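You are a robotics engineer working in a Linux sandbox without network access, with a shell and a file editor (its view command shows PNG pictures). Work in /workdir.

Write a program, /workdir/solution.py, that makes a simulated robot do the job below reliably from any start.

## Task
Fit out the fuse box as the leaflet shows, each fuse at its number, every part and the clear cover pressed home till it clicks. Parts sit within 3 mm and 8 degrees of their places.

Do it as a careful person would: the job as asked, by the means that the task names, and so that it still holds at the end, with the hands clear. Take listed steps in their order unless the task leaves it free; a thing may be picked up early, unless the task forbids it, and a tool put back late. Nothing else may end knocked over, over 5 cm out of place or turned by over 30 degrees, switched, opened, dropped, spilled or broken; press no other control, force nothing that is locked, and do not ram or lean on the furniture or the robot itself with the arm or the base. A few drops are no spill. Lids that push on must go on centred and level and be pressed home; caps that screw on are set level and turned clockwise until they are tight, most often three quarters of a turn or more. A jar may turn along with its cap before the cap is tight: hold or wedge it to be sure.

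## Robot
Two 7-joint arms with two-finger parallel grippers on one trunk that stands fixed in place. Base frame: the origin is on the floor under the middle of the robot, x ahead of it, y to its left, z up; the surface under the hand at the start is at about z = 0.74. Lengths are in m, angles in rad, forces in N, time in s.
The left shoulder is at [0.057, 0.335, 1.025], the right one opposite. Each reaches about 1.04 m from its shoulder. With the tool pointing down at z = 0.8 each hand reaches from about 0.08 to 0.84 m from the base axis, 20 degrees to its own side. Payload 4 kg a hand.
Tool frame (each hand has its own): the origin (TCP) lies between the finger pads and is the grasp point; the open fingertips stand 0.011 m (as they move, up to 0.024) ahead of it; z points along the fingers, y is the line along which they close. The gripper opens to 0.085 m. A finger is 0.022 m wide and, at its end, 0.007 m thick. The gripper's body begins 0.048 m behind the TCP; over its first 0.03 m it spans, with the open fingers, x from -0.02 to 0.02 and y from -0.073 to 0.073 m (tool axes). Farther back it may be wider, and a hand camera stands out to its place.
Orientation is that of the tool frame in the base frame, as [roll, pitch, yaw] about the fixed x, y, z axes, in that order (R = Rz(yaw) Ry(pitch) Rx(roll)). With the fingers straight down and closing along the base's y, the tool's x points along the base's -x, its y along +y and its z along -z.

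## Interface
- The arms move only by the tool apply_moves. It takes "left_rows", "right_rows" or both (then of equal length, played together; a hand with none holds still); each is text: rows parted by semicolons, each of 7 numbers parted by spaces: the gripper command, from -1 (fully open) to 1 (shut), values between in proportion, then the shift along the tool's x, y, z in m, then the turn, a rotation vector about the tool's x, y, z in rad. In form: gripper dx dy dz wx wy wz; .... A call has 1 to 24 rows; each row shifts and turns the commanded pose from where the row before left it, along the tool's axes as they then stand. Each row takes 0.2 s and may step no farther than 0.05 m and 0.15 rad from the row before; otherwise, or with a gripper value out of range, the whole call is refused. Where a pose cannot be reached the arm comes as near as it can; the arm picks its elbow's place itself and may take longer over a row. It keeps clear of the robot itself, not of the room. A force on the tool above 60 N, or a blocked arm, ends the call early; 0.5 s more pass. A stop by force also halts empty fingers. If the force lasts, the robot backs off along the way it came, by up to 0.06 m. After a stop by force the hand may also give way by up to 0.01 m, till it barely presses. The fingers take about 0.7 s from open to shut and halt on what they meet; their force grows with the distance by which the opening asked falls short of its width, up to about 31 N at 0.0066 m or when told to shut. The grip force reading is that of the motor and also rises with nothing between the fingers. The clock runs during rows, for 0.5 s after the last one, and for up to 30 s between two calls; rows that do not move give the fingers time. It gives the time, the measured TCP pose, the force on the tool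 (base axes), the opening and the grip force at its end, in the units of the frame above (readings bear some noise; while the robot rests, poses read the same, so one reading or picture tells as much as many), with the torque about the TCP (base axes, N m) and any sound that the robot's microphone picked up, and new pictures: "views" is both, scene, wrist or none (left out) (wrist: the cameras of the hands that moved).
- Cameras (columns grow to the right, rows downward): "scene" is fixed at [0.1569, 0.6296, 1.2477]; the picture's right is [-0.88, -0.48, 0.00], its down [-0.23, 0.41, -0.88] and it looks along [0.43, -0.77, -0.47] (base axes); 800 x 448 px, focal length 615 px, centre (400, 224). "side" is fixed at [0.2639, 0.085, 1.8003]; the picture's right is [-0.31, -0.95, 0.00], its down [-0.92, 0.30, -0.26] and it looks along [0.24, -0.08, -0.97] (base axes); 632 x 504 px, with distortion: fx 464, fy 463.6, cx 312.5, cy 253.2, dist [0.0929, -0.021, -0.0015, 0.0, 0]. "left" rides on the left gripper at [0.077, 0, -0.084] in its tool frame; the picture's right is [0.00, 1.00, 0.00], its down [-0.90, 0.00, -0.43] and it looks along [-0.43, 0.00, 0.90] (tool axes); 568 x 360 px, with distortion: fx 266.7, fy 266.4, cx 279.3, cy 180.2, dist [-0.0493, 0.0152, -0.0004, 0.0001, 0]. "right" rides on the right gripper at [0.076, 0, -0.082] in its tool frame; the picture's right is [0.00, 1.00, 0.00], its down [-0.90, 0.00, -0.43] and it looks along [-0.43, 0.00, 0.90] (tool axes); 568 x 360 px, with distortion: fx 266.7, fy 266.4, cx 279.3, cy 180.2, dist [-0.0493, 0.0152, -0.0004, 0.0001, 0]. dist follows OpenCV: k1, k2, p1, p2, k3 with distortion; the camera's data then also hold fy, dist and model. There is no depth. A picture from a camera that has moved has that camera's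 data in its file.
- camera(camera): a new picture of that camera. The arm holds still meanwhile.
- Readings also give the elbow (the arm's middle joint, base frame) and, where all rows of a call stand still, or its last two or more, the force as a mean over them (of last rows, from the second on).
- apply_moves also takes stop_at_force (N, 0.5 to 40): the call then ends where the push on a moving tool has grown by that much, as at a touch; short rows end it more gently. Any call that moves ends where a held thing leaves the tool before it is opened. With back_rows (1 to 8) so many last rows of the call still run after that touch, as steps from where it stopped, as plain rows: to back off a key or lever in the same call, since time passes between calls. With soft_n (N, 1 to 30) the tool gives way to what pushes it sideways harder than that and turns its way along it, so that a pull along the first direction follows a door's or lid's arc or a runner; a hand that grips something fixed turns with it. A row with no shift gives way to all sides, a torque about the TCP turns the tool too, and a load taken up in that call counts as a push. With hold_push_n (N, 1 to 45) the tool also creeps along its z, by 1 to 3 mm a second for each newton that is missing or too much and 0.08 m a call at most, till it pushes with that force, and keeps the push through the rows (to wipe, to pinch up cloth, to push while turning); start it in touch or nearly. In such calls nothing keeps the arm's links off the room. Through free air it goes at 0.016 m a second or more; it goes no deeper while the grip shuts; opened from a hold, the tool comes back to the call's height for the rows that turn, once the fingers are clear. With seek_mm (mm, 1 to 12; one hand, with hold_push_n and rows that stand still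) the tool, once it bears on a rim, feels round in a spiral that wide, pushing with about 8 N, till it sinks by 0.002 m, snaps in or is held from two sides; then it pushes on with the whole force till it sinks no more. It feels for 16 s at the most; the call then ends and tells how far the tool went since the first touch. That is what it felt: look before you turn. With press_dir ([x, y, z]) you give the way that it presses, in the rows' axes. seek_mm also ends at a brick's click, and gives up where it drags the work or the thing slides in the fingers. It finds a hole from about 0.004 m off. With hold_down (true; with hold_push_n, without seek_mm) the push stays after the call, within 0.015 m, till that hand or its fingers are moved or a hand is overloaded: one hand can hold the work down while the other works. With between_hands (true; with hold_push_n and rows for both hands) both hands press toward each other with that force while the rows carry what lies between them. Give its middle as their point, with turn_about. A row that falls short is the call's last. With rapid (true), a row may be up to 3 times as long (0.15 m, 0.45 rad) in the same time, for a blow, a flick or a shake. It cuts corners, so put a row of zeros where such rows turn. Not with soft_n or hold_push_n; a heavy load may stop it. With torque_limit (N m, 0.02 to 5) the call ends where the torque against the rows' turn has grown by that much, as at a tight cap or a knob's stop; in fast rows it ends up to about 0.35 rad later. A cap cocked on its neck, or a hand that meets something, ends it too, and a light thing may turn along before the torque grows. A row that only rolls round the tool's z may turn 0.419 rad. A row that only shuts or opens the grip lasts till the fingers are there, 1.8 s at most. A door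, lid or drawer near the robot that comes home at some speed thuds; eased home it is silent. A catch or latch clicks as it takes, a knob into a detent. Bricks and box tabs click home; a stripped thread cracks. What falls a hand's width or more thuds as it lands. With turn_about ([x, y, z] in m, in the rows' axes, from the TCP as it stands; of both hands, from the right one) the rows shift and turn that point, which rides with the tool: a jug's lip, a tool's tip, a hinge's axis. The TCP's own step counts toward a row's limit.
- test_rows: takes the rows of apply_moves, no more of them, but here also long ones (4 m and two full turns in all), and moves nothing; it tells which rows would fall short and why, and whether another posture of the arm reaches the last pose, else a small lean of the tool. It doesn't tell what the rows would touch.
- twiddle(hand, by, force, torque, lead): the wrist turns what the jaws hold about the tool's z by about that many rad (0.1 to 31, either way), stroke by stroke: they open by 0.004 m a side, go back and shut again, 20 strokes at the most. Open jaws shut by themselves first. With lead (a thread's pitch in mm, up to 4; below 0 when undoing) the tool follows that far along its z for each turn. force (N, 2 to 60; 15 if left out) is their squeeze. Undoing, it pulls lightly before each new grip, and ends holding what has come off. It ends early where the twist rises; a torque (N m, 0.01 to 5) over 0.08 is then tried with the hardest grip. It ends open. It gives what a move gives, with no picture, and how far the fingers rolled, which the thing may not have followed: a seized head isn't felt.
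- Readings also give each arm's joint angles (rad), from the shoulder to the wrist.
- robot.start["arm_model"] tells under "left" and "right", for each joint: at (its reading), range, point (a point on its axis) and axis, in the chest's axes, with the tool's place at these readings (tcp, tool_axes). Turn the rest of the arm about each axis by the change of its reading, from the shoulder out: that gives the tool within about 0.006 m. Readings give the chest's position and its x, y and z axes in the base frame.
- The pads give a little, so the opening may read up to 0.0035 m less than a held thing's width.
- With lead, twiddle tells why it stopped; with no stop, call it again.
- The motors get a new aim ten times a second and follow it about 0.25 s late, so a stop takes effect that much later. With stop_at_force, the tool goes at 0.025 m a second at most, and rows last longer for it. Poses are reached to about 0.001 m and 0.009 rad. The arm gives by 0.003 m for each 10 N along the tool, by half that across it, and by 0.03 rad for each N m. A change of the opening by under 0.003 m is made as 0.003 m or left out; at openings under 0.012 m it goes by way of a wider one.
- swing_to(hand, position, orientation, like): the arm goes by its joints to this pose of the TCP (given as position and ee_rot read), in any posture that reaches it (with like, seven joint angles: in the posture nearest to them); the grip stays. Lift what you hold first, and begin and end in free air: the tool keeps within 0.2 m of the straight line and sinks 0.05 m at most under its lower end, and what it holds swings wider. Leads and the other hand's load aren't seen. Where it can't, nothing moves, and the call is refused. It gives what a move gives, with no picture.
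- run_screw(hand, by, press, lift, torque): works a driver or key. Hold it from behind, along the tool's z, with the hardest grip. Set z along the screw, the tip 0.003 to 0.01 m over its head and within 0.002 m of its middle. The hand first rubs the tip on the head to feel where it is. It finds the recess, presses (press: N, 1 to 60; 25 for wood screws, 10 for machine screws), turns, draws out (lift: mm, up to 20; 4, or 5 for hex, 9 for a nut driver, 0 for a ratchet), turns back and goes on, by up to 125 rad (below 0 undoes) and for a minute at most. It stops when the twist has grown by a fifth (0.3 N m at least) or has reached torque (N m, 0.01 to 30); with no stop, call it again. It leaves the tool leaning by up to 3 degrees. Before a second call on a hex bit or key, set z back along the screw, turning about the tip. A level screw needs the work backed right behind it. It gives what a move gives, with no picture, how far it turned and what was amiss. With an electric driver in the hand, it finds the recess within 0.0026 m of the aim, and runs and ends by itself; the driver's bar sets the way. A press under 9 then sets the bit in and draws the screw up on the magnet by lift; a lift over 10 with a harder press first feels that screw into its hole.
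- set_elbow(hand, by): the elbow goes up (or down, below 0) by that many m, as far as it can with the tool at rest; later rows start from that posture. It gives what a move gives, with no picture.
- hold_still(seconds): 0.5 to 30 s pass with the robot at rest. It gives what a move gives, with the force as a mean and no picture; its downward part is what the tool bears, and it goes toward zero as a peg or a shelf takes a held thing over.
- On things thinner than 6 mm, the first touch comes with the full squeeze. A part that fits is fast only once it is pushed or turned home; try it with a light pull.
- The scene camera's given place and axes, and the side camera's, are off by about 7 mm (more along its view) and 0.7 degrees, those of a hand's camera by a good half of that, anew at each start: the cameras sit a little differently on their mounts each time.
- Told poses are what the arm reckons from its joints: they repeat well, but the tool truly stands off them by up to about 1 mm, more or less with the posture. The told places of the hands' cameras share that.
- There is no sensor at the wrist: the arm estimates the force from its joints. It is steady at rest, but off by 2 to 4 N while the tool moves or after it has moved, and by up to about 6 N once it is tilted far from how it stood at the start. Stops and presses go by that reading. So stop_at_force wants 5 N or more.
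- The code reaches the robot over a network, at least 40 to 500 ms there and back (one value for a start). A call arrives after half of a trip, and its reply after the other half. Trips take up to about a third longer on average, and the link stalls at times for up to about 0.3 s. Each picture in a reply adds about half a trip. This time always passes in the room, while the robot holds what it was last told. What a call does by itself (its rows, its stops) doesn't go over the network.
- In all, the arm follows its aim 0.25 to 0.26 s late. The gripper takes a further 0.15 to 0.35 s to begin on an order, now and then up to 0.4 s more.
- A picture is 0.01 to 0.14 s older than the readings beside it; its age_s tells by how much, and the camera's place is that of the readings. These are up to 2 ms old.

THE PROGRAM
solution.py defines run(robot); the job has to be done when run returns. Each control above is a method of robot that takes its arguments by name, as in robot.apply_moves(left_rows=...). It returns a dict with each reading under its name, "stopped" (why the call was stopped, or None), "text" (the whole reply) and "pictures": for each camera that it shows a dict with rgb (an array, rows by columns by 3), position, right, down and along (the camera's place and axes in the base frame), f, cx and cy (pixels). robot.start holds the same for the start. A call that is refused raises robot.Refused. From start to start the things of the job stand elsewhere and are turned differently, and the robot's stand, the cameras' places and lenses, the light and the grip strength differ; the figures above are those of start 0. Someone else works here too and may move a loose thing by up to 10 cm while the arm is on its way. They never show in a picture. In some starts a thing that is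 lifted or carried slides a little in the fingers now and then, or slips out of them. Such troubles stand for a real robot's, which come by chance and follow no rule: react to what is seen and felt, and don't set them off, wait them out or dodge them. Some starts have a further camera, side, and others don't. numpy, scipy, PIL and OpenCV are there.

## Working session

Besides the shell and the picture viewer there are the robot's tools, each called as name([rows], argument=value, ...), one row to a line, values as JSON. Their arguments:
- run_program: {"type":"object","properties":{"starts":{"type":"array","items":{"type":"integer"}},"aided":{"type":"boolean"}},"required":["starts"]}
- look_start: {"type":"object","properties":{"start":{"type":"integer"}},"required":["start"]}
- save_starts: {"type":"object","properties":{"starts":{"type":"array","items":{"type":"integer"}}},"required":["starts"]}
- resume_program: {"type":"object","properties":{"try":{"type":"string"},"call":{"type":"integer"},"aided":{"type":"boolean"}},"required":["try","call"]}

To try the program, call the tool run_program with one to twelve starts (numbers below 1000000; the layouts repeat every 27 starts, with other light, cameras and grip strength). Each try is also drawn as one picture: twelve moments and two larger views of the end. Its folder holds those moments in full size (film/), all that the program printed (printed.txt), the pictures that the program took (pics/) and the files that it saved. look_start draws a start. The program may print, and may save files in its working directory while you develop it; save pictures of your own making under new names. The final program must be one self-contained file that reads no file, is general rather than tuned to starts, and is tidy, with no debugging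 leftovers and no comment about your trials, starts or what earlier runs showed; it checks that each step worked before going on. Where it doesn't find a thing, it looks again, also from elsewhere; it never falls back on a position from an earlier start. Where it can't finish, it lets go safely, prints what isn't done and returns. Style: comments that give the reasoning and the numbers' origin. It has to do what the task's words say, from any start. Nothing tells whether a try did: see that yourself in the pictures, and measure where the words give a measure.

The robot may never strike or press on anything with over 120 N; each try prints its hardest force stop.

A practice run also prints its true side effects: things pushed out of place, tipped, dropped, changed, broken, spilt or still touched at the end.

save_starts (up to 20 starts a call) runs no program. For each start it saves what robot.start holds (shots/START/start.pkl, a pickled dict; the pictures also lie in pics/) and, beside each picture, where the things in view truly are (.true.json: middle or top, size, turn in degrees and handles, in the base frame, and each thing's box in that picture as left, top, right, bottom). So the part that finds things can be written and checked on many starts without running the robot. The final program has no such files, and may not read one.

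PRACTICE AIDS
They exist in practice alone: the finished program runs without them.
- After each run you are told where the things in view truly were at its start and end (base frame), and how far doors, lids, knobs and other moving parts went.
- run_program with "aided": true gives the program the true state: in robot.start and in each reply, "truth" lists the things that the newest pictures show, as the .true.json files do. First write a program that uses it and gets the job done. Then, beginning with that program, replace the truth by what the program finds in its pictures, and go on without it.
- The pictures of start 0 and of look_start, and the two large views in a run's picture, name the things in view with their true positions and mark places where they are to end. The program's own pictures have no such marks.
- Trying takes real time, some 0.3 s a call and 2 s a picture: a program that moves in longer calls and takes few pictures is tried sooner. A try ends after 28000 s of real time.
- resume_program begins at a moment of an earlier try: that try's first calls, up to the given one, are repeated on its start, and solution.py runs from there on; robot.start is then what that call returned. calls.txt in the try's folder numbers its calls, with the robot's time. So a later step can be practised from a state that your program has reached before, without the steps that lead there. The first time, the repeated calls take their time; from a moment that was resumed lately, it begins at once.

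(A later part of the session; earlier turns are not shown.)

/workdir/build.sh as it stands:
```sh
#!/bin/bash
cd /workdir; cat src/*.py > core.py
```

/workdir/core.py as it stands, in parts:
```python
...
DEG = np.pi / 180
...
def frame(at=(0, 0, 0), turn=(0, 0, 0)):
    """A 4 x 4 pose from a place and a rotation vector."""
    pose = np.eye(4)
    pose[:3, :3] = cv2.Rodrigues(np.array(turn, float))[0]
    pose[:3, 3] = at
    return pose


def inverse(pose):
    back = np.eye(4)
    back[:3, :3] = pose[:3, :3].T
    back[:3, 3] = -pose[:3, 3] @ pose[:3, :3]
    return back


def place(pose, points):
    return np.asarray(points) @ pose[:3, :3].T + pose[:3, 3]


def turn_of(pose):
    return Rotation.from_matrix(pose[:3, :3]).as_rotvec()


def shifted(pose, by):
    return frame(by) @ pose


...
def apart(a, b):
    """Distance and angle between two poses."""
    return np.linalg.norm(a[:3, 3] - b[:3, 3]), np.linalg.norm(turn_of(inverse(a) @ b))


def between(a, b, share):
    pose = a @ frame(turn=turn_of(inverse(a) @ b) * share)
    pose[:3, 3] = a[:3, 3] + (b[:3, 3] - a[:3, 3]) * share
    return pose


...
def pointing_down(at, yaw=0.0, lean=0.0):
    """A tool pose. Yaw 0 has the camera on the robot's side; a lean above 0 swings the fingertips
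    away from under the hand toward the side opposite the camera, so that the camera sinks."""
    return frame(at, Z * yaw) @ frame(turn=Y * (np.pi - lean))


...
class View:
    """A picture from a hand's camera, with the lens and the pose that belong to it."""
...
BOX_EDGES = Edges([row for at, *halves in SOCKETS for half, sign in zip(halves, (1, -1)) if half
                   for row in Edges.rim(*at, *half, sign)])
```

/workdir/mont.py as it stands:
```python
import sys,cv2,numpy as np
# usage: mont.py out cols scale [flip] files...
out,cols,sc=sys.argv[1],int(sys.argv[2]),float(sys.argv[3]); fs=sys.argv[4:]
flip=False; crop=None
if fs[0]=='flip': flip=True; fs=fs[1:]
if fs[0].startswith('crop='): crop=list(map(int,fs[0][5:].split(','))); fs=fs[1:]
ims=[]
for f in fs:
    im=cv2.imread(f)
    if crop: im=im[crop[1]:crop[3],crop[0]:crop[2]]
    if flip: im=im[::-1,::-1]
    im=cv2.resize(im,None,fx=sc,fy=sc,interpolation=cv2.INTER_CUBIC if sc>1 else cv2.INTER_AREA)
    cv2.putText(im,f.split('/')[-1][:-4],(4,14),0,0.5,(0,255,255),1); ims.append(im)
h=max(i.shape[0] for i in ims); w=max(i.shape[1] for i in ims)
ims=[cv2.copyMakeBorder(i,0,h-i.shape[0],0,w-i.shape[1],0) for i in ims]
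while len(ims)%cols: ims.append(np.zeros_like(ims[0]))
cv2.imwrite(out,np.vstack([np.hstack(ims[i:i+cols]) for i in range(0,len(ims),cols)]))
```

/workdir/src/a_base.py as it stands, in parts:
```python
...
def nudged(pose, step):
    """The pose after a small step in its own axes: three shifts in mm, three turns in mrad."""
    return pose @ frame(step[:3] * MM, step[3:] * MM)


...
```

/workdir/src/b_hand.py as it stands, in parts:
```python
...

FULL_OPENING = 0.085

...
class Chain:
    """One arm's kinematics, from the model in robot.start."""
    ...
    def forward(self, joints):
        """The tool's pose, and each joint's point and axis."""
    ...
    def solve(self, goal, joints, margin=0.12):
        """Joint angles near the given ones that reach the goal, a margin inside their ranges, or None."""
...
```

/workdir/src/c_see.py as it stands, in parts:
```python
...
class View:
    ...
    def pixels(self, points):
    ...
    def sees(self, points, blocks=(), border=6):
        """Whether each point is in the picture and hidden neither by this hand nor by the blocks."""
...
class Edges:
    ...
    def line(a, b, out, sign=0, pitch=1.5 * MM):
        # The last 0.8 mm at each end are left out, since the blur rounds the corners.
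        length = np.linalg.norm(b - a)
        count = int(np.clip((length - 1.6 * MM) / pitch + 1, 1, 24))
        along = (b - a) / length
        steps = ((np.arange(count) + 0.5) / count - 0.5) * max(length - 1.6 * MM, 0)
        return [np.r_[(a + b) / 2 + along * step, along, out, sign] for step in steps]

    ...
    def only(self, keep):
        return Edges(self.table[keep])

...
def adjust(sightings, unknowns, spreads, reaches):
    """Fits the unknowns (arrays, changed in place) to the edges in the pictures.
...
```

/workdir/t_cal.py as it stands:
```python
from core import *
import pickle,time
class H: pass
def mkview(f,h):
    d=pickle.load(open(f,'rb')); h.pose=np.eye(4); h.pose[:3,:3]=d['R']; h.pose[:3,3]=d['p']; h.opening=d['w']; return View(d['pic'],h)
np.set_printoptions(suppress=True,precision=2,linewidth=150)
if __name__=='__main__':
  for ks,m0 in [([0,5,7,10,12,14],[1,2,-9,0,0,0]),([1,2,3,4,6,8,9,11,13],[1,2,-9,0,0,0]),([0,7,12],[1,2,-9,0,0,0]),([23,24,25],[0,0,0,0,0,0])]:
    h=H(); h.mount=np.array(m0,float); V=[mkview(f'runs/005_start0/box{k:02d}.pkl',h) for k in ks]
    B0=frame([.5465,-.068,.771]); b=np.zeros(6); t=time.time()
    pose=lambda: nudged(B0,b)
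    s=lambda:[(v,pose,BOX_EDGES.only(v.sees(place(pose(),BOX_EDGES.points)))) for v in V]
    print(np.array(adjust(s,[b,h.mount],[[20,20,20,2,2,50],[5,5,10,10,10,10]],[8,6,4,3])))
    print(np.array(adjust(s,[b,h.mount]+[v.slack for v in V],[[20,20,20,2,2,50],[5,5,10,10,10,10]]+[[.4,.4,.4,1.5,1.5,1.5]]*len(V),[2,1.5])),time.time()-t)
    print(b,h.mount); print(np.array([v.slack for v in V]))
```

View /workdir/tmp/a.png

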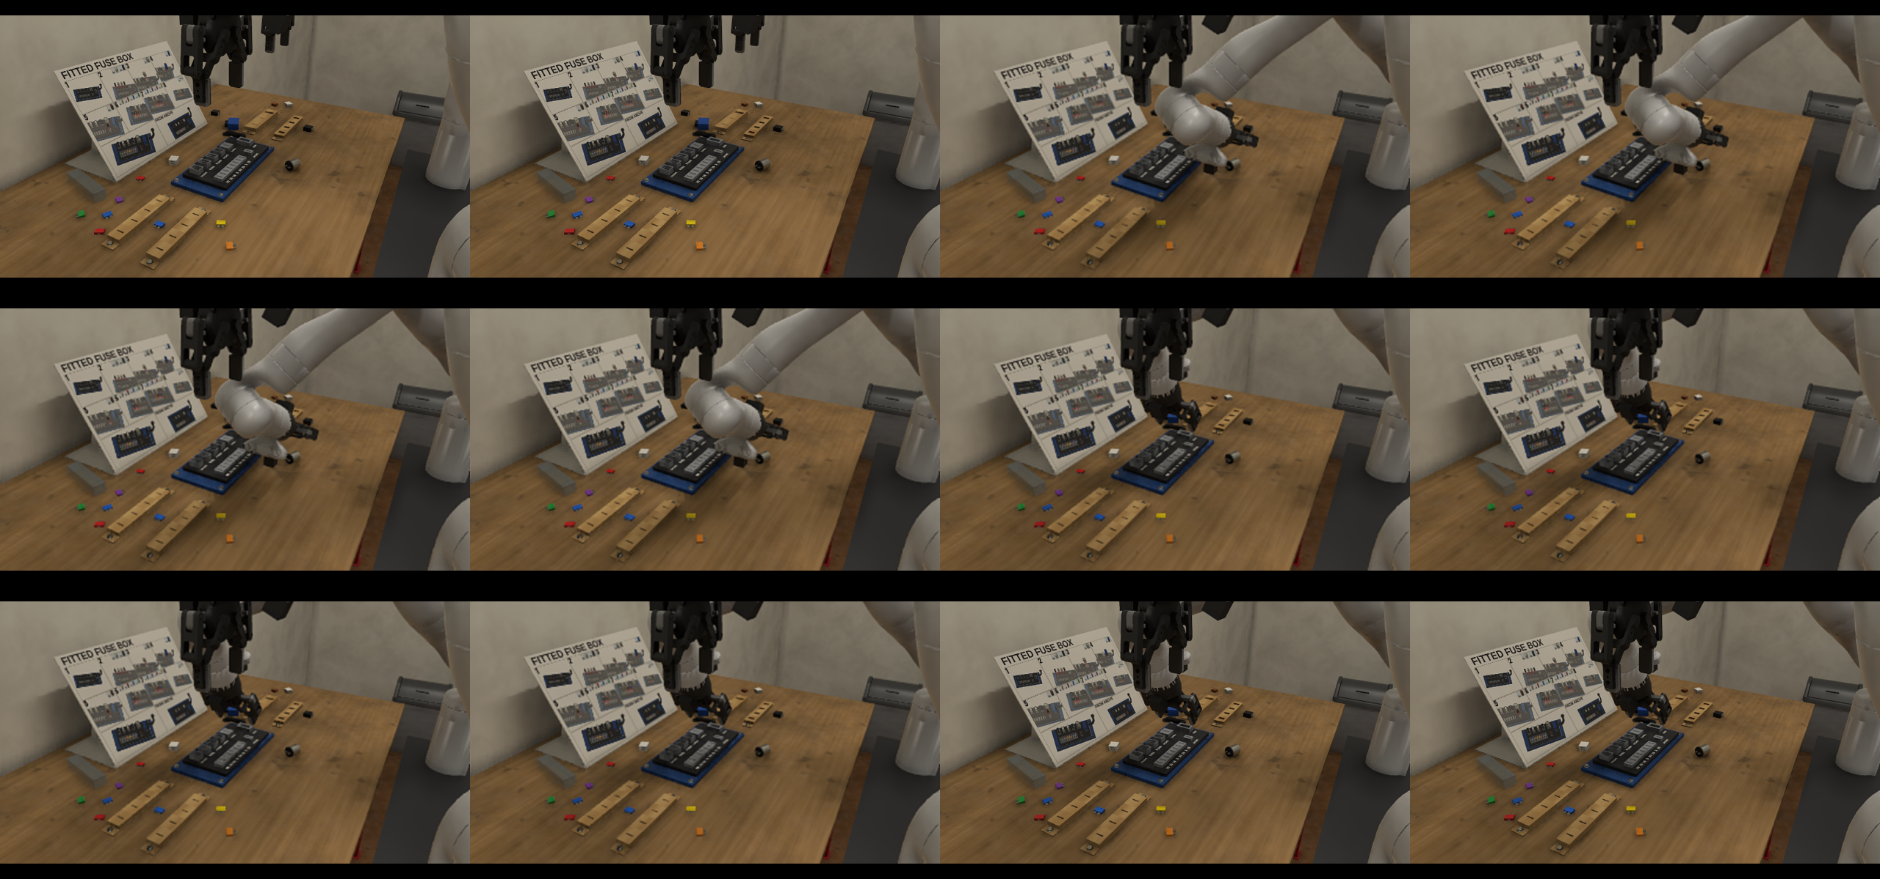

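```bash
cd /workdir; cat >> src/b_hand.py <<'E'

    def ease(self, joints):
        """A cost that is low for a posture with the elbow up and no joint near its stop."""
        room = np.minimum(joints - self.low, self.high - joints)
        return np.exp(-room / 0.25).sum() - 3 * self.forward(joints)[1][3, 2]

    def posture(self, goal, now):
        """A good posture for the goal that is not far from the present one, or None."""
        shoulder, wrist = self.points[1], place(goal, -Z * WRIST_TO_TCP)
        if np.linalg.norm(wrist - shoulder) > SHOULDER_TO_WRIST:
            return None
        heading = np.arctan2(*(wrist - shoulder)[1::-1]) * self.axes[0, 2]
        seeds = [now] + [np.array([heading, 0.8, 0, 1.4, 0, bend, roll])
                         for bend, roll in ((1, -2.1), (1, 0), (1, 2.1), (-0.7, -1.5), (-0.7, 1.5))]
        found = [joints for joints in (self.solve(goal, seed) for seed in seeds) if joints is not None]
        return min(found, key=lambda joints: self.ease(joints) + 0.05 * np.abs(joints - now).sum(), default=None)


class Hand:
    """One arm with its gripper and camera."""

    def __init__(self, robot, name):
        self.robot, self.name = robot, name
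        self.chain = Chain(robot.start, name)
        self.mount = np.zeros(6)        # the camera's true pose against its told one
        self.asked = FULL_OPENING
        self.read(robot.start)

    def read(self, reply):
        self.reply = reply
        self.pose = frame(reply[self.name + "_position"],
                          Rotation.from_euler("xyz", reply[self.name + "_ee_rot"]).as_rotvec())
        self.opening = reply[self.name + "_gripper_width"]
        self.force = np.array(reply[self.name + "_wrist_force"])
        self.joints = np.array(reply[self.name + "_joint angles"])
        return reply

    def rows(self, goals, step):
        """Rows from the measured pose through the goals, within 0.05 m and 0.15 rad each."""
        grip, last, rows = np.clip(1 - 2 * self.asked / FULL_OPENING, -1, 1), self.pose, []
        for goal in goals:
            distance, angle = apart(last, goal)
            count, first = int(max(distance / step, angle / 0.148)) + 1, last
            for k in range(count):
                pose = between(first, goal, (k + 1) / count)
                change, last = inverse(last) @ pose, pose
                rows.append(" ".join(f"{value:.6f}" for value in (grip, *change[:3, 3], *turn_of(change))))
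        return rows

    def move(self, *goals, opening=None, step=0.048, **options):
        """Goes through the goals in straight lines. Gives False if the robot stopped early."""
        self.asked = self.asked if opening is None else opening
        rows = self.rows(goals or [self.pose], step)
        for first in range(0, len(rows), 24):
            self.read(self.robot.apply_moves(**{self.name + "_rows": "; ".join(rows[first:first + 24])}, **options))
            if self.reply["stopped"]:
                return False
        return True

    def swing(self, goal, joints):
        angles = Rotation.from_matrix(goal[:3, :3]).as_euler("xyz")
        self.read(self.robot.swing_to(hand=self.name, position=goal[:3, 3].tolist(), orientation=angles.tolist(),
                                      like=joints.tolist()))

    def look(self):
        return View(self.robot.camera(camera=self.name)["pictures"][self.name], self)
E
sed -i 's/^FULL_OPENING = 0.085/FULL_OPENING = 0.085\nWRIST_TO_TCP, SHOULDER_TO_WRIST = 0.3095, 0.730      # from the arm model, the elbow not quite straight\nCAMERA = frame((0.0765, 0, -0.083), -Y * 25.5 * DEG)     # its z is the line of sight/' src/b_hand.py; ./build.sh
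cat > xl.py <<'E'
# experiment helpers on top of core
from core import *
import pickle,time
np.set_printoptions(suppress=True,precision=2,linewidth=170)
def aimed(target,dist,yaw,lean):
    T=pointing_down((0,0,0),yaw*DEG,lean*DEG); T[:3,3]=np.array(target)-place(T@CAMERA,Z*dist); return T
def goto(h,goal,lift=0.0,opening=None,views=None):
    q=h.chain.posture(goal,h.joints)
    if q is None: print('no posture',goal[:3,3]); return False
    n=int(np.abs(q-h.joints).max()/0.14)+1; a=h.pose; path=[]
    e0=inverse(h.chain.forward(h.joints)[0])@a; e1=inverse(h.chain.forward(q)[0])@goal
    for k in range(n+1):
        path.append(shifted(h.chain.forward(h.joints+(q-h.joints)*k/n)[0]@between(e0,e1,k/n),Z*lift))
    t=time.time(); c=h.reply['clock']
    h.move(*path,goal,opening=opening)
    d=apart(h.pose,goal)
    print(h.name,'goto',goal[:3,3]*1000,'err %.1f mm %.0f mrad'%(d[0]*1e3,d[1]*1e3),'dq',np.abs(h.joints-q).max().round(2),'sim %.1f real %.1f'%(h.reply['clock']-c,time.time()-t))
    if d[0]>0.004 or d[1]>0.03: print(h.reply['text'][-400:]); h.swing(goal,q)
    return True
def shot(h,tag):
    t=time.time(); pic=h.robot.camera(camera=h.name)['pictures'][h.name]
    pickle.dump(dict(pic=pic,p=h.pose[:3,3],R=h.pose[:3,:3],w=h.opening,q=h.joints,hand=h.name),open(tag+'.pkl','wb'))
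    cv2.imwrite(tag+'.png',pic['rgb'][...,::-1]); return View(pic,h)
def st(h,tag=''):
    r=h.reply; extra=[l for l in r['text'].split('\n') if not l.startswith(('left_','right_','chest','clock','left joints','right joints'))]
    print(tag,h.pose[:3,3]*1000,turn_of(h.pose@inverse(pointing_down((0,0,0))))/DEG,'w %.1f'%(h.opening*1e3),'F',h.force,r[h.name+'_finger_force'],'t',r['clock'],extra)
E
cat > solution.py <<'E'
import sys; sys.path.insert(0,'/workdir')
from xl import *
def run(robot):
    L=Hand(robot,'left'); R=Hand(robot,'right')
    t=time.time(); R.read(robot.hold_still(seconds=10)); print('hold10',time.time()-t)
    t=time.time(); shot(R,'x'); print('pic',time.time()-t)
    goto(L,pointing_down((0.4,0.4,1.0)))
    for name,at,dirs in [('relay',(.464,-.447,.748),[(0,-15),(-90,-20),(-180,-10),(-180,-45),(-270,10)]),('fla',(.424,-.183,.754),[(-290,-20),(-200,-20),(-110,-15),(-110,-50),(-20,-15)]),
                         ('dio',(.658,-.603,.745),[(0,10),(-40,15),(-200,-15)]),('ign',(.699,-.345,.752),[(-200,-15),(-150,-25),(-90,-10),(20,0)])]:
        for k,(yaw,lean) in enumerate(dirs):
            g=aimed(at,0.15,yaw,lean); g=shifted(g,Z*max(0,0.80-g[2,3]))
            if goto(R,g,0.05): shot(R,f'{name}{k}')
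    goto(R,pointing_down((0.4,-0.4,0.95)),0.03)
    for k in range(6):
        R.move(shifted(R.pose,Y*0.0003*(1 if k<4 else -1))); st(R,'small')
    for k,(x,y,d,yaw,lean) in enumerate([(.56,-.04,.22,0,-10),(.55,-.04,.18,0,25),(.55,-.06,.18,-90,20),(.55,-.04,.18,-90,-20),(.55,-.04,.18,-180,-25),(.55,-.02,.18,-270,-25)]):
        if goto(L,aimed((x,y,.77),d,yaw,lean),0.03): shot(L,f'lbox{k}')
    for name,at,dirs in [('fuse',(.471,.11,.743),[(-240,-20),(-150,-20),(-60,-20),(-60,15),(20,10)]),('rack',(.58,.2,.75),[(0,-10),(0,25),(-90,0)]),('cover',(.824,.155,.753),[(0,25),(-30,30)])]:
        for k,(yaw,lean) in enumerate(dirs):
            g=aimed(at,0.135 if name=='fuse' else 0.2,yaw,lean); g=shifted(g,Z*max(0,0.775-g[2,3]))
            if goto(L,g,0.05): shot(L,f'{name}{k}')
E
```

```text
(no output)
```

run_program(starts=[0])

```text
start 0: the program ran to its end; ended at 252 s after 92 calls; force stops 0; side effects: none; picture: runs/007_start0/film.png
truly, at the start (base frame, m): green thirty amp fuse middle [0.756, 0.234, 0.743], turned 56.0 degrees; blue fifteen amp fuse middle [0.583, 0.177, 0.743], turned 93.0 degrees; red ten amp fuse middle [0.741, 0.06, 0.743], turned 106.0 degrees; orange five amp fuse middle [0.42, 0.156, 0.743], turned -147.0 degrees; yellow twenty amp fuse middle [0.471, 0.11, 0.743], turned 118.0 degrees; red ten amp fuse middle [0.677, 0.249, 0.743], turned -59.0 degrees; purple three amp fuse middle [0.72, 0.149, 0.743], turned -118.0 degrees; blue fifteen amp fuse middle [0.7, 0.206, 0.743], turned 154.0 degrees; black relay middle [0.464, -0.447, 0.747], turned 179.0 degrees; white relay middle [0.721, -0.059, 0.747], turned -70.0 degrees; white relay middle [0.604, -0.62, 0.747], turned 140.0 degrees; black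 relay middle [0.808, -0.41, 0.747], turned 4.0 degrees; round flasher middle [0.424, -0.183, 0.754], turned -113.0 degrees; brown diode middle [0.658, -0.603, 0.745], turned -16.0 degrees; blue igniter middle [0.699, -0.345, 0.752], turned 26.0 degrees; clear fuse cover middle [0.824, 0.155, 0.753], turned 166.0 degrees
truly, at the end (base frame, m): green thirty amp fuse middle [0.756, 0.234, 0.743], turned 56.0 degrees; blue fifteen amp fuse middle [0.583, 0.177, 0.743], turned 93.0 degrees; red ten amp fuse middle [0.741, 0.06, 0.743], turned 106.0 degrees; orange five amp fuse middle [0.42, 0.156, 0.743], turned -147.0 degrees; yellow twenty amp fuse middle [0.471, 0.11, 0.743], turned 118.0 degrees; red ten amp fuse middle [0.677, 0.249, 0.743], turned -59.0 degrees; purple three amp fuse middle [0.72, 0.149, 0.743], turned -118.0 degrees; blue fifteen amp fuse middle [0.7, 0.206, 0.743], turned 154.0 degrees; black relay middle [0.464, -0.447, 0.747], turned 179.0 degrees; white relay middle [0.721, -0.059, 0.747], turned -70.0 degrees; white relay middle [0.604, -0.62, 0.747], turned 140.0 degrees; black relay middle [0.808, -0.41, 0.747], turned 4.0 degrees; round flasher middle [0.424, -0.183, 0.754], turned -113.0 degrees; brown diode middle [0.658, -0.603, 0.745], turned -16.0 degrees; blue igniter middle [0.699, -0.345, 0.752], turned 26.0 degrees; clear fuse cover middle [0.824, 0.155, 0.753], turned 166.0 degrees
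 4.4 real 4.1
right goto [ 447.56 -191.58  801.52] err 0.6 mm 9 mrad dq 0.57 sim 5.8 real 5.0
right goto [ 660.65 -603.    800.  ] err 0.9 mm 6 mrad dq 0.07 sim 16.0 real 16.9
right goto [ 656.44 -601.69  800.  ] err 1.1 mm 8 mrad dq 0.31 sim 18.3 real 18.8
right goto [ 634.44 -594.42  800.  ] err 0.7 mm 9 mrad dq 0.42 sim 8.8 real 8.6
right goto [ 675.44 -336.42  800.  ] err 1.0 mm 7 mrad dq 0.03 sim 4.0 real 4.3
right goto [ 670.47 -361.47  800.  ] err 0.2 mm 3 mrad dq 0.55 sim 4.2 real 3.3
right goto [ 699.   -365.84  801.52] err 1.1 mm 4 mrad dq 0.43 sim 4.0 real 3.1
right goto [ 710.2  -340.92  804.39] err 0.3 mm 5 mrad dq 0.64 sim 15.1 real 11.6
right goto [ 400. -400.  950.] err 1.4 mm 8 mrad dq 0.64 sim 3.2 real 2.5
small [ 399.2 -400.7  950. ] [-0.32 -0.23  0.32] w 85.1 F [-0.4  0.9  0. ] 0.1 t 150.4 []
small [ 398.7 -399.7  950.1] [-0.32 -0.23  0.32] w 85.1 F [-0.3  0.6 -0.2] 0.1 t 151.3 []
small [ 398.7 -399.8  950.2] [-0.32 -0.23  0.32] w 85.1 F [-0.2  0.6 -0.2] 0.0 t 152.3 []
small [ 399.7 -399.1  950. ] [-0.32 -0.23  0.32] w 85.1 F [-0.4  0.1 -0.6] 0.0 t 153.3 []
small [ 399.6 -399.2  950. ] [-0.32 -0.23  0.32] w 85.1 F [-0.4  0.  -0.6] 0.1 t 154.3 []
small [ 399.6 -399.2  950. ] [-0.32 -0.23  0.32] w 85.1 F [-0.3  0.1 -0.5] 0.1 t 155.2 []
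left goto [562.13 -40.   886.98] err 2.8 mm 10 mrad dq 0.71 sim 146.2 real 3.7
left goto [515.52 -40.   841.6 ] err 1.4 mm 5 mrad dq 0.51 sim 3.2 real 2.5
left goto [550.   -31.89 844.33] err 1.1 mm 5 mrad dq 0.08 sim 11.7 real 11.8
left goto [550.   -66.25 845.01] err 0.6 mm 5 mrad dq 0.02 sim 3.2 real 3.7
left goto [517.32 -40.   842.44] err 0.3 mm 6 mrad dq 0.11 sim 4.8 real 5.4
left goto [550.    12.68 842.44] err 0.9 mm 6 mrad dq 0.95 sim 5.8 real 5.0
left goto [455.72 136.47 775.  ] err 0.6 mm 3 mrad dq 0.28 sim 3.2 real 3.2
left goto [444.53  94.72 775.  ] err 0.6 mm 4 mrad dq 0.57 sim 5.2 real 8.0
left goto [486.28  83.53 775.  ] err 0.7 mm 7 mrad dq 0.51 sim 6.0 real 7.4
left goto [474.85 103.33 785.28] err 0.8 mm 2 mrad dq 0.14 sim 3.4 real 3.4
left goto [481.67 113.88 784.45] err 0.7 mm 4 mrad dq 0.57 sim 14.4 real 13.9
left goto [587.48 200.   847.7 ] err 1.1 mm 2 mrad dq 0.06 sim 3.4 real 3.6
left goto [530.08 200.   834.32] err 1.5 mm 6 mrad dq 0.05 sim 3.9 real 4.0
left goto [580.   209.6  847.52] err 1.3 mm 3 mrad dq 0.59 sim 13.5 real 17.9
left goto [774.08 155.   837.32] err 0.9 mm 6 mrad dq 2.13 sim 7.2 real 7.1
left goto [774.57 183.54 832.65] err 0.6 mm 10 mrad dq 0.43 sim 3.2 real 3.9
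```

```bash
cd /workdir/runs/007_start0; head -16 printed.txt; python3 /workdir/mont.py /workdir/tmp/a.png 6 2.2 flip crop=210,100,350,250 relay?.png dio?.png fla?.png fuse?.png;  python3 /workdir/mont.py /workdir/tmp/b.png 3 1.1 flip ign?.png rack[01].png cover?.png
```

```text
hold10 7.04686427116394
pic 1.4396777153015137
left goto [ 400.  400. 1000.] err 0.8 mm 6 mrad dq 0.05 sim 13.4 real 2.1
right goto [ 489.08 -447.    800.  ] err 1.0 mm 5 mrad dq 0.04 sim 21.0 real 17.9
right goto [ 464.   -476.12  800.  ] err 0.9 mm 4 mrad dq 0.47 sim 9.6 real 9.0
right goto [ 443.16 -447.    800.  ] err 0.9 mm 3 mrad dq 0.08 sim 4.5 real 4.1
no posture [ 0.42 -0.45  0.8 ]
right goto [ 464.   -444.35  801.66] err 0.7 mm 3 mrad dq 0.08 sim 5.6 real 4.8
right goto [ 433.96 -155.63  800.  ] err 0.7 mm 2 mrad dq 0.3 sim 4.6 real 4.4
right goto [ 396.63 -173.04  800.  ] err 0.6 mm 3 mrad dq 0.26 sim 4.9 real 4.1
right goto [ 415.42 -206.56  801.52] err 1.2 mm 5 mrad dq 1.52 sim 4.7 real 3.6
right goto [ 407.65 -227.91  800.  ] err 1.0 mm 3 mrad dq 1.45 sim 4.4 real 4.1
right goto [ 447.56 -191.58  801.52] err 0.6 mm 9 mrad dq 0.57 sim 5.8 real 5.0
right goto [ 660.65 -603.    800.  ] err 0.9 mm 6 mrad dq 0.07 sim 16.0 real 16.9
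right goto [ 656.44 -601.69  800.  ] err 1.1 mm 8 mrad dq 0.31 sim 18.3 real 18.8
right goto [ 634.44 -594.42  800.  ] err 0.7 mm 9 mrad dq 0.42 sim 8.8 real 8.6
```

View /workdir/tmp/a.png

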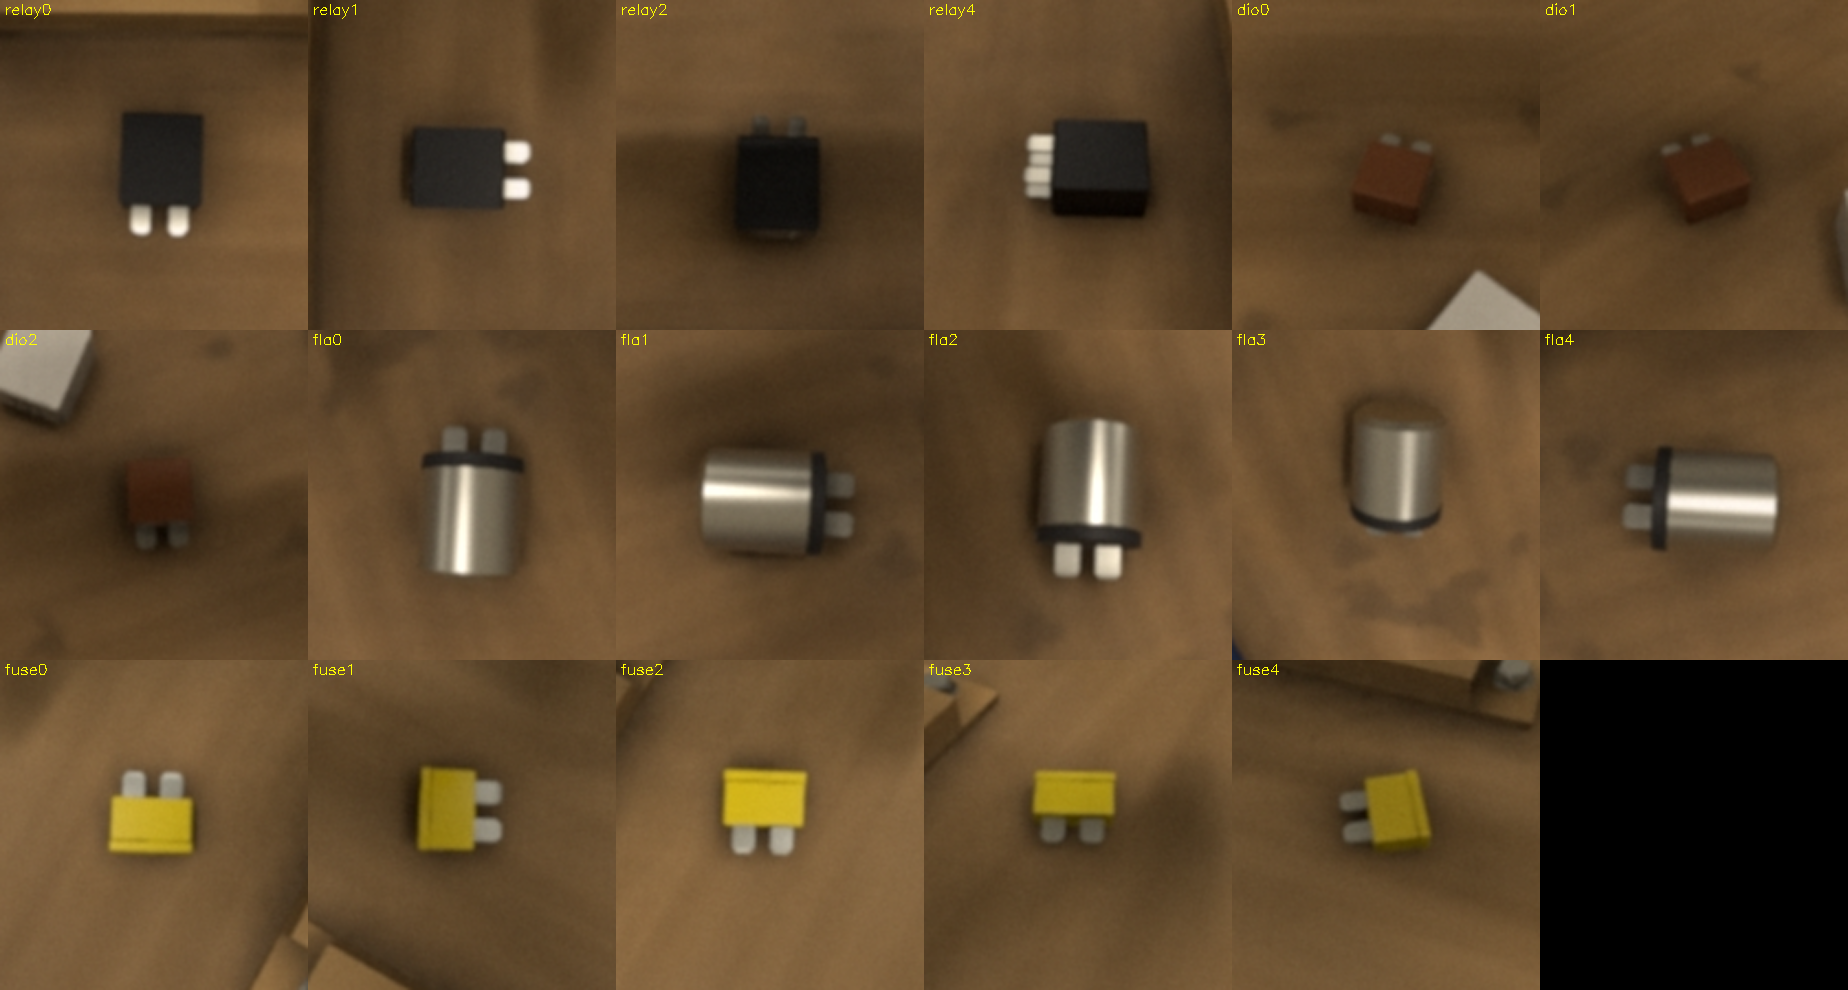

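View /workdir/tmp/b.png

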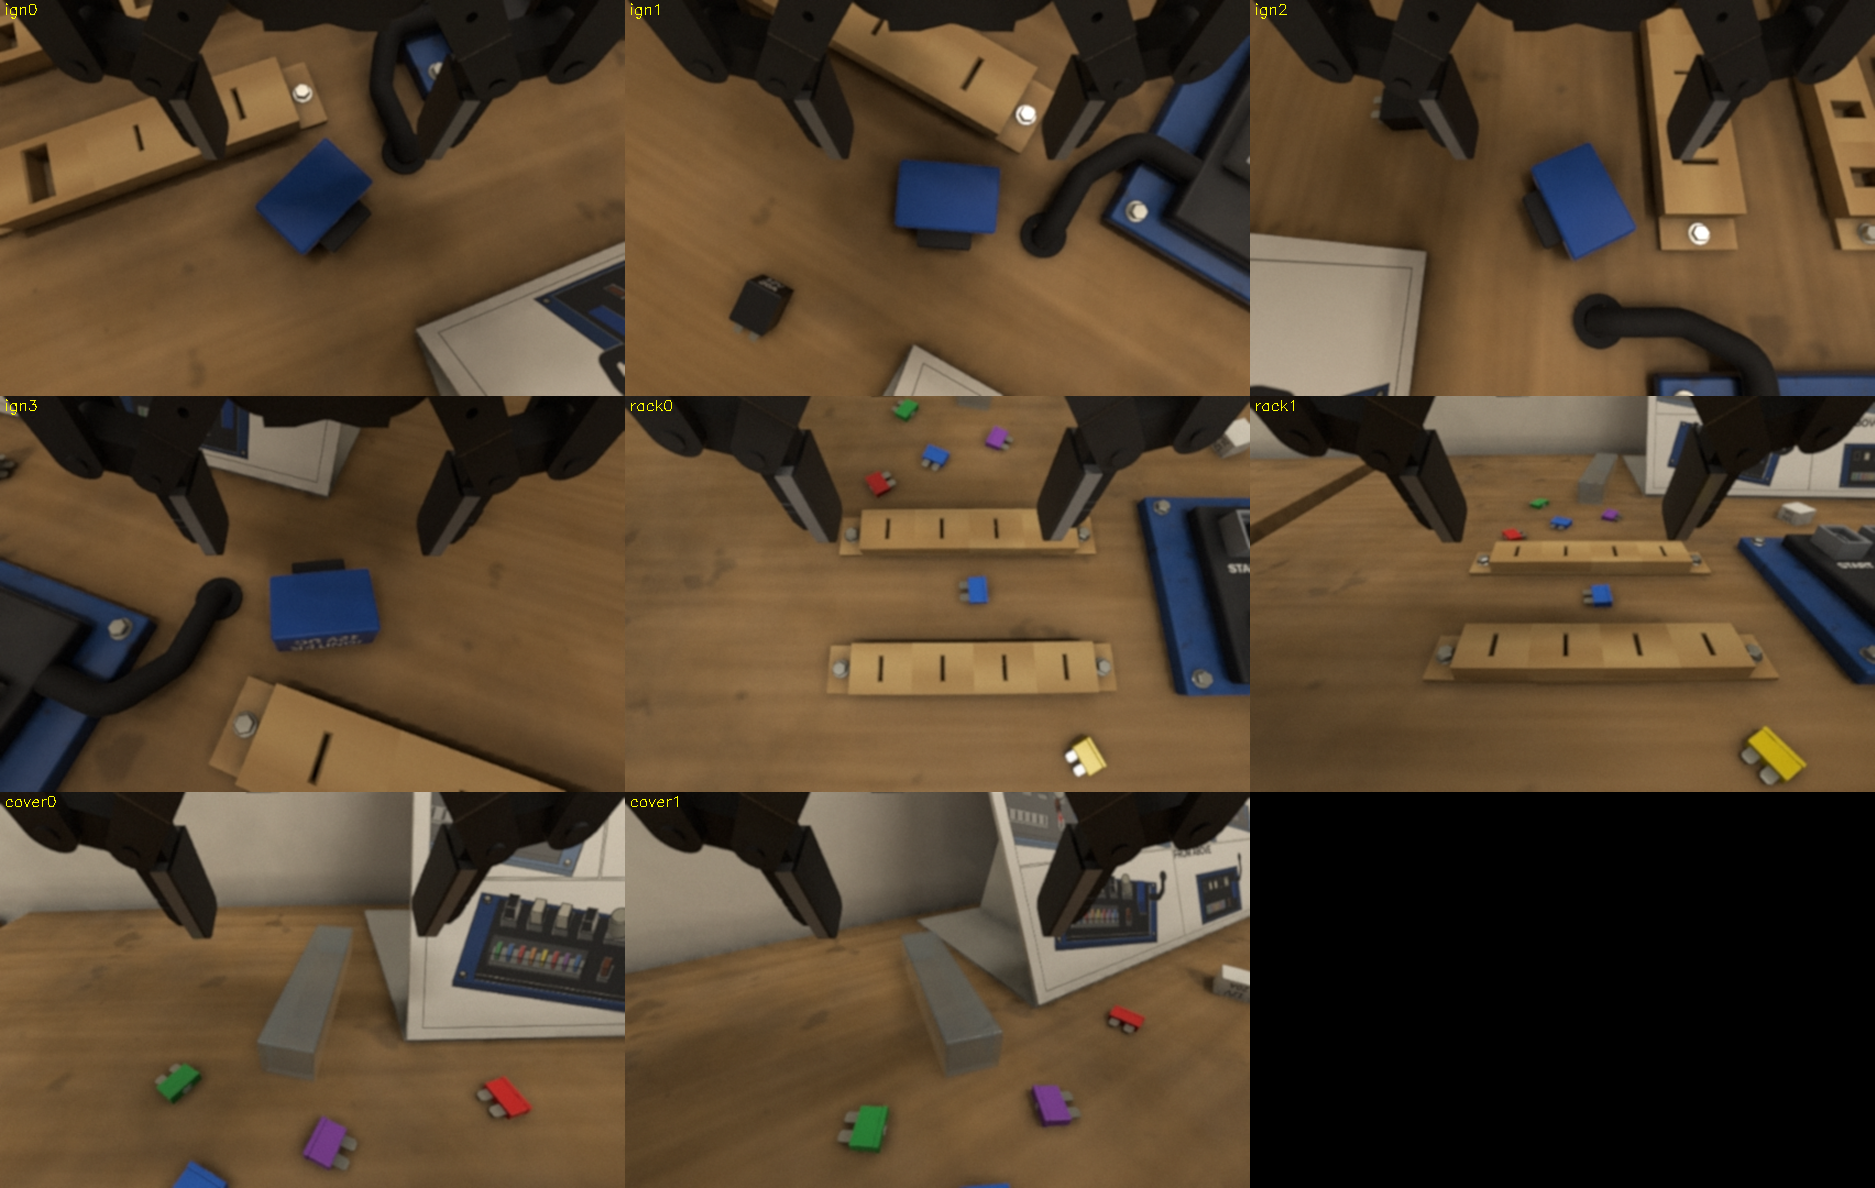

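```bash
cd /workdir; cat > t1.py <<'E'
from t_cal import *
import glob
hl=H(); hl.mount=np.array([-0.5,-1.4,-3,-5,-2,7.]); V=[mkview(f'runs/007_start0/lbox{k}.pkl',hl) for k in range(6)]+[mkview(f'runs/005_start0/box{k}.pkl',hl) for k in (23,24,25)]
B0=frame([.5467,-.068,.771]); b=np.zeros(6); pose=lambda: nudged(B0,b)
s=lambda:[(v,pose,BOX_EDGES.only(v.sees(place(pose(),BOX_EDGES.points)))) for v in V]
adjust(s,[b,hl.mount],[[20,20,20,2,2,50],[5,5,10,10,10,10]],[8,6,4,3])
print(np.array(adjust(s,[b,hl.mount]+[v.slack for v in V],[[20,20,20,2,2,50],[5,5,10,10,10,10]]+[[.4,.4,.4,1.5,1.5,1.5]]*len(V),[2,1.5])))
print(b,hl.mount); print(np.array([v.slack for v in V]))
hr=H(); hr.mount=np.array([2.05,3.25,-12.45,-9,3.7,-2.5])
def orth(v,c,yaw,n=400,res=0.000175,m=None):
    T=frame(c,Z*yaw*DEG); m=m or n
    i,j=np.meshgrid(np.arange(n)-n/2,np.arange(m)-m/2); P=place(T,np.stack([-j*res,-i*res,0*i],-1))
    uv=v.pixels(P).astype(np.float32); im=cv2.remap(v.rgb,uv[...,0],uv[...,1],cv2.INTER_CUBIC)
    return (255*(im.clip(0,255)/255)**.65).astype(np.uint8)
def grid(im,res,step):
    n=im.shape[0]; m=im.shape[1]; o=im.copy()
    for k in range(-80,81):
        d=int(round(k*step*1e-3/res))
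        cv2.line(o,(m//2+d,0),(m//2+d,n),(0,255,255) if k%2==0 else (0,120,255),1); cv2.line(o,(0,n//2+d),(m,n//2+d),(0,255,255) if k%2==0 else (0,120,255),1)
    return cv2.addWeighted(im,.75,o,.25,0)
if __name__=='__main__':
  ims=[]
  for f,h,c,yaw in [('fuse2',hl,(.471,.11,.7455),118),('fuse0',hl,(.471,.11,.7455),118),('relay0',hr,(.464,-.447,.755),179),('relay1',hr,(.464,-.447,.755),179),('dio2',hr,(.658,-.603,.751),-16),('fla2',hr,(.424,-.183,.7545),67),('fla1',hr,(.424,-.183,.7545),67),('ign2',hr,(.699,-.345,.764),26)]:
    ims.append(grid(orth(mkview(f'runs/007_start0/{f}.pkl',h),c,yaw,460,0.00014),0.00014,5))
  cv2.imwrite('tmp/a.png',np.vstack([np.hstack(ims[:4]),np.hstack(ims[4:])])[...,::-1])
E
python3 t1.py
```

```text
[0.93 0.89 0.86 0.86 0.91 0.96 0.88 0.91 0.82]
[ 0.64 -0.69  1.91 -1.27 -0.74 -1.01] [-0.33 -1.63 -4.62 -6.27 -3.25  8.06]
[[ 0.18  0.22 -0.06 -0.45  0.62 -0.03]
 [ 0.1   0.11  0.11 -0.36  0.81 -0.6 ]
 [-0.04 -0.05  0.19  0.21 -0.37 -0.29]
 [-0.    0.13 -0.02 -0.29 -0.05  0.24]
 [ 0.05 -0.21  0.18  0.45 -0.47  0.02]
 [ 0.01  0.09 -0.17  0.09  0.01  0.46]
 [ 0.   -0.09 -0.19 -0.03  0.13  0.39]
 [-0.    0.    0.02 -0.15 -0.22 -0.32]
 [-0.31 -0.21 -0.06  0.39 -0.54  0.31]]
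```

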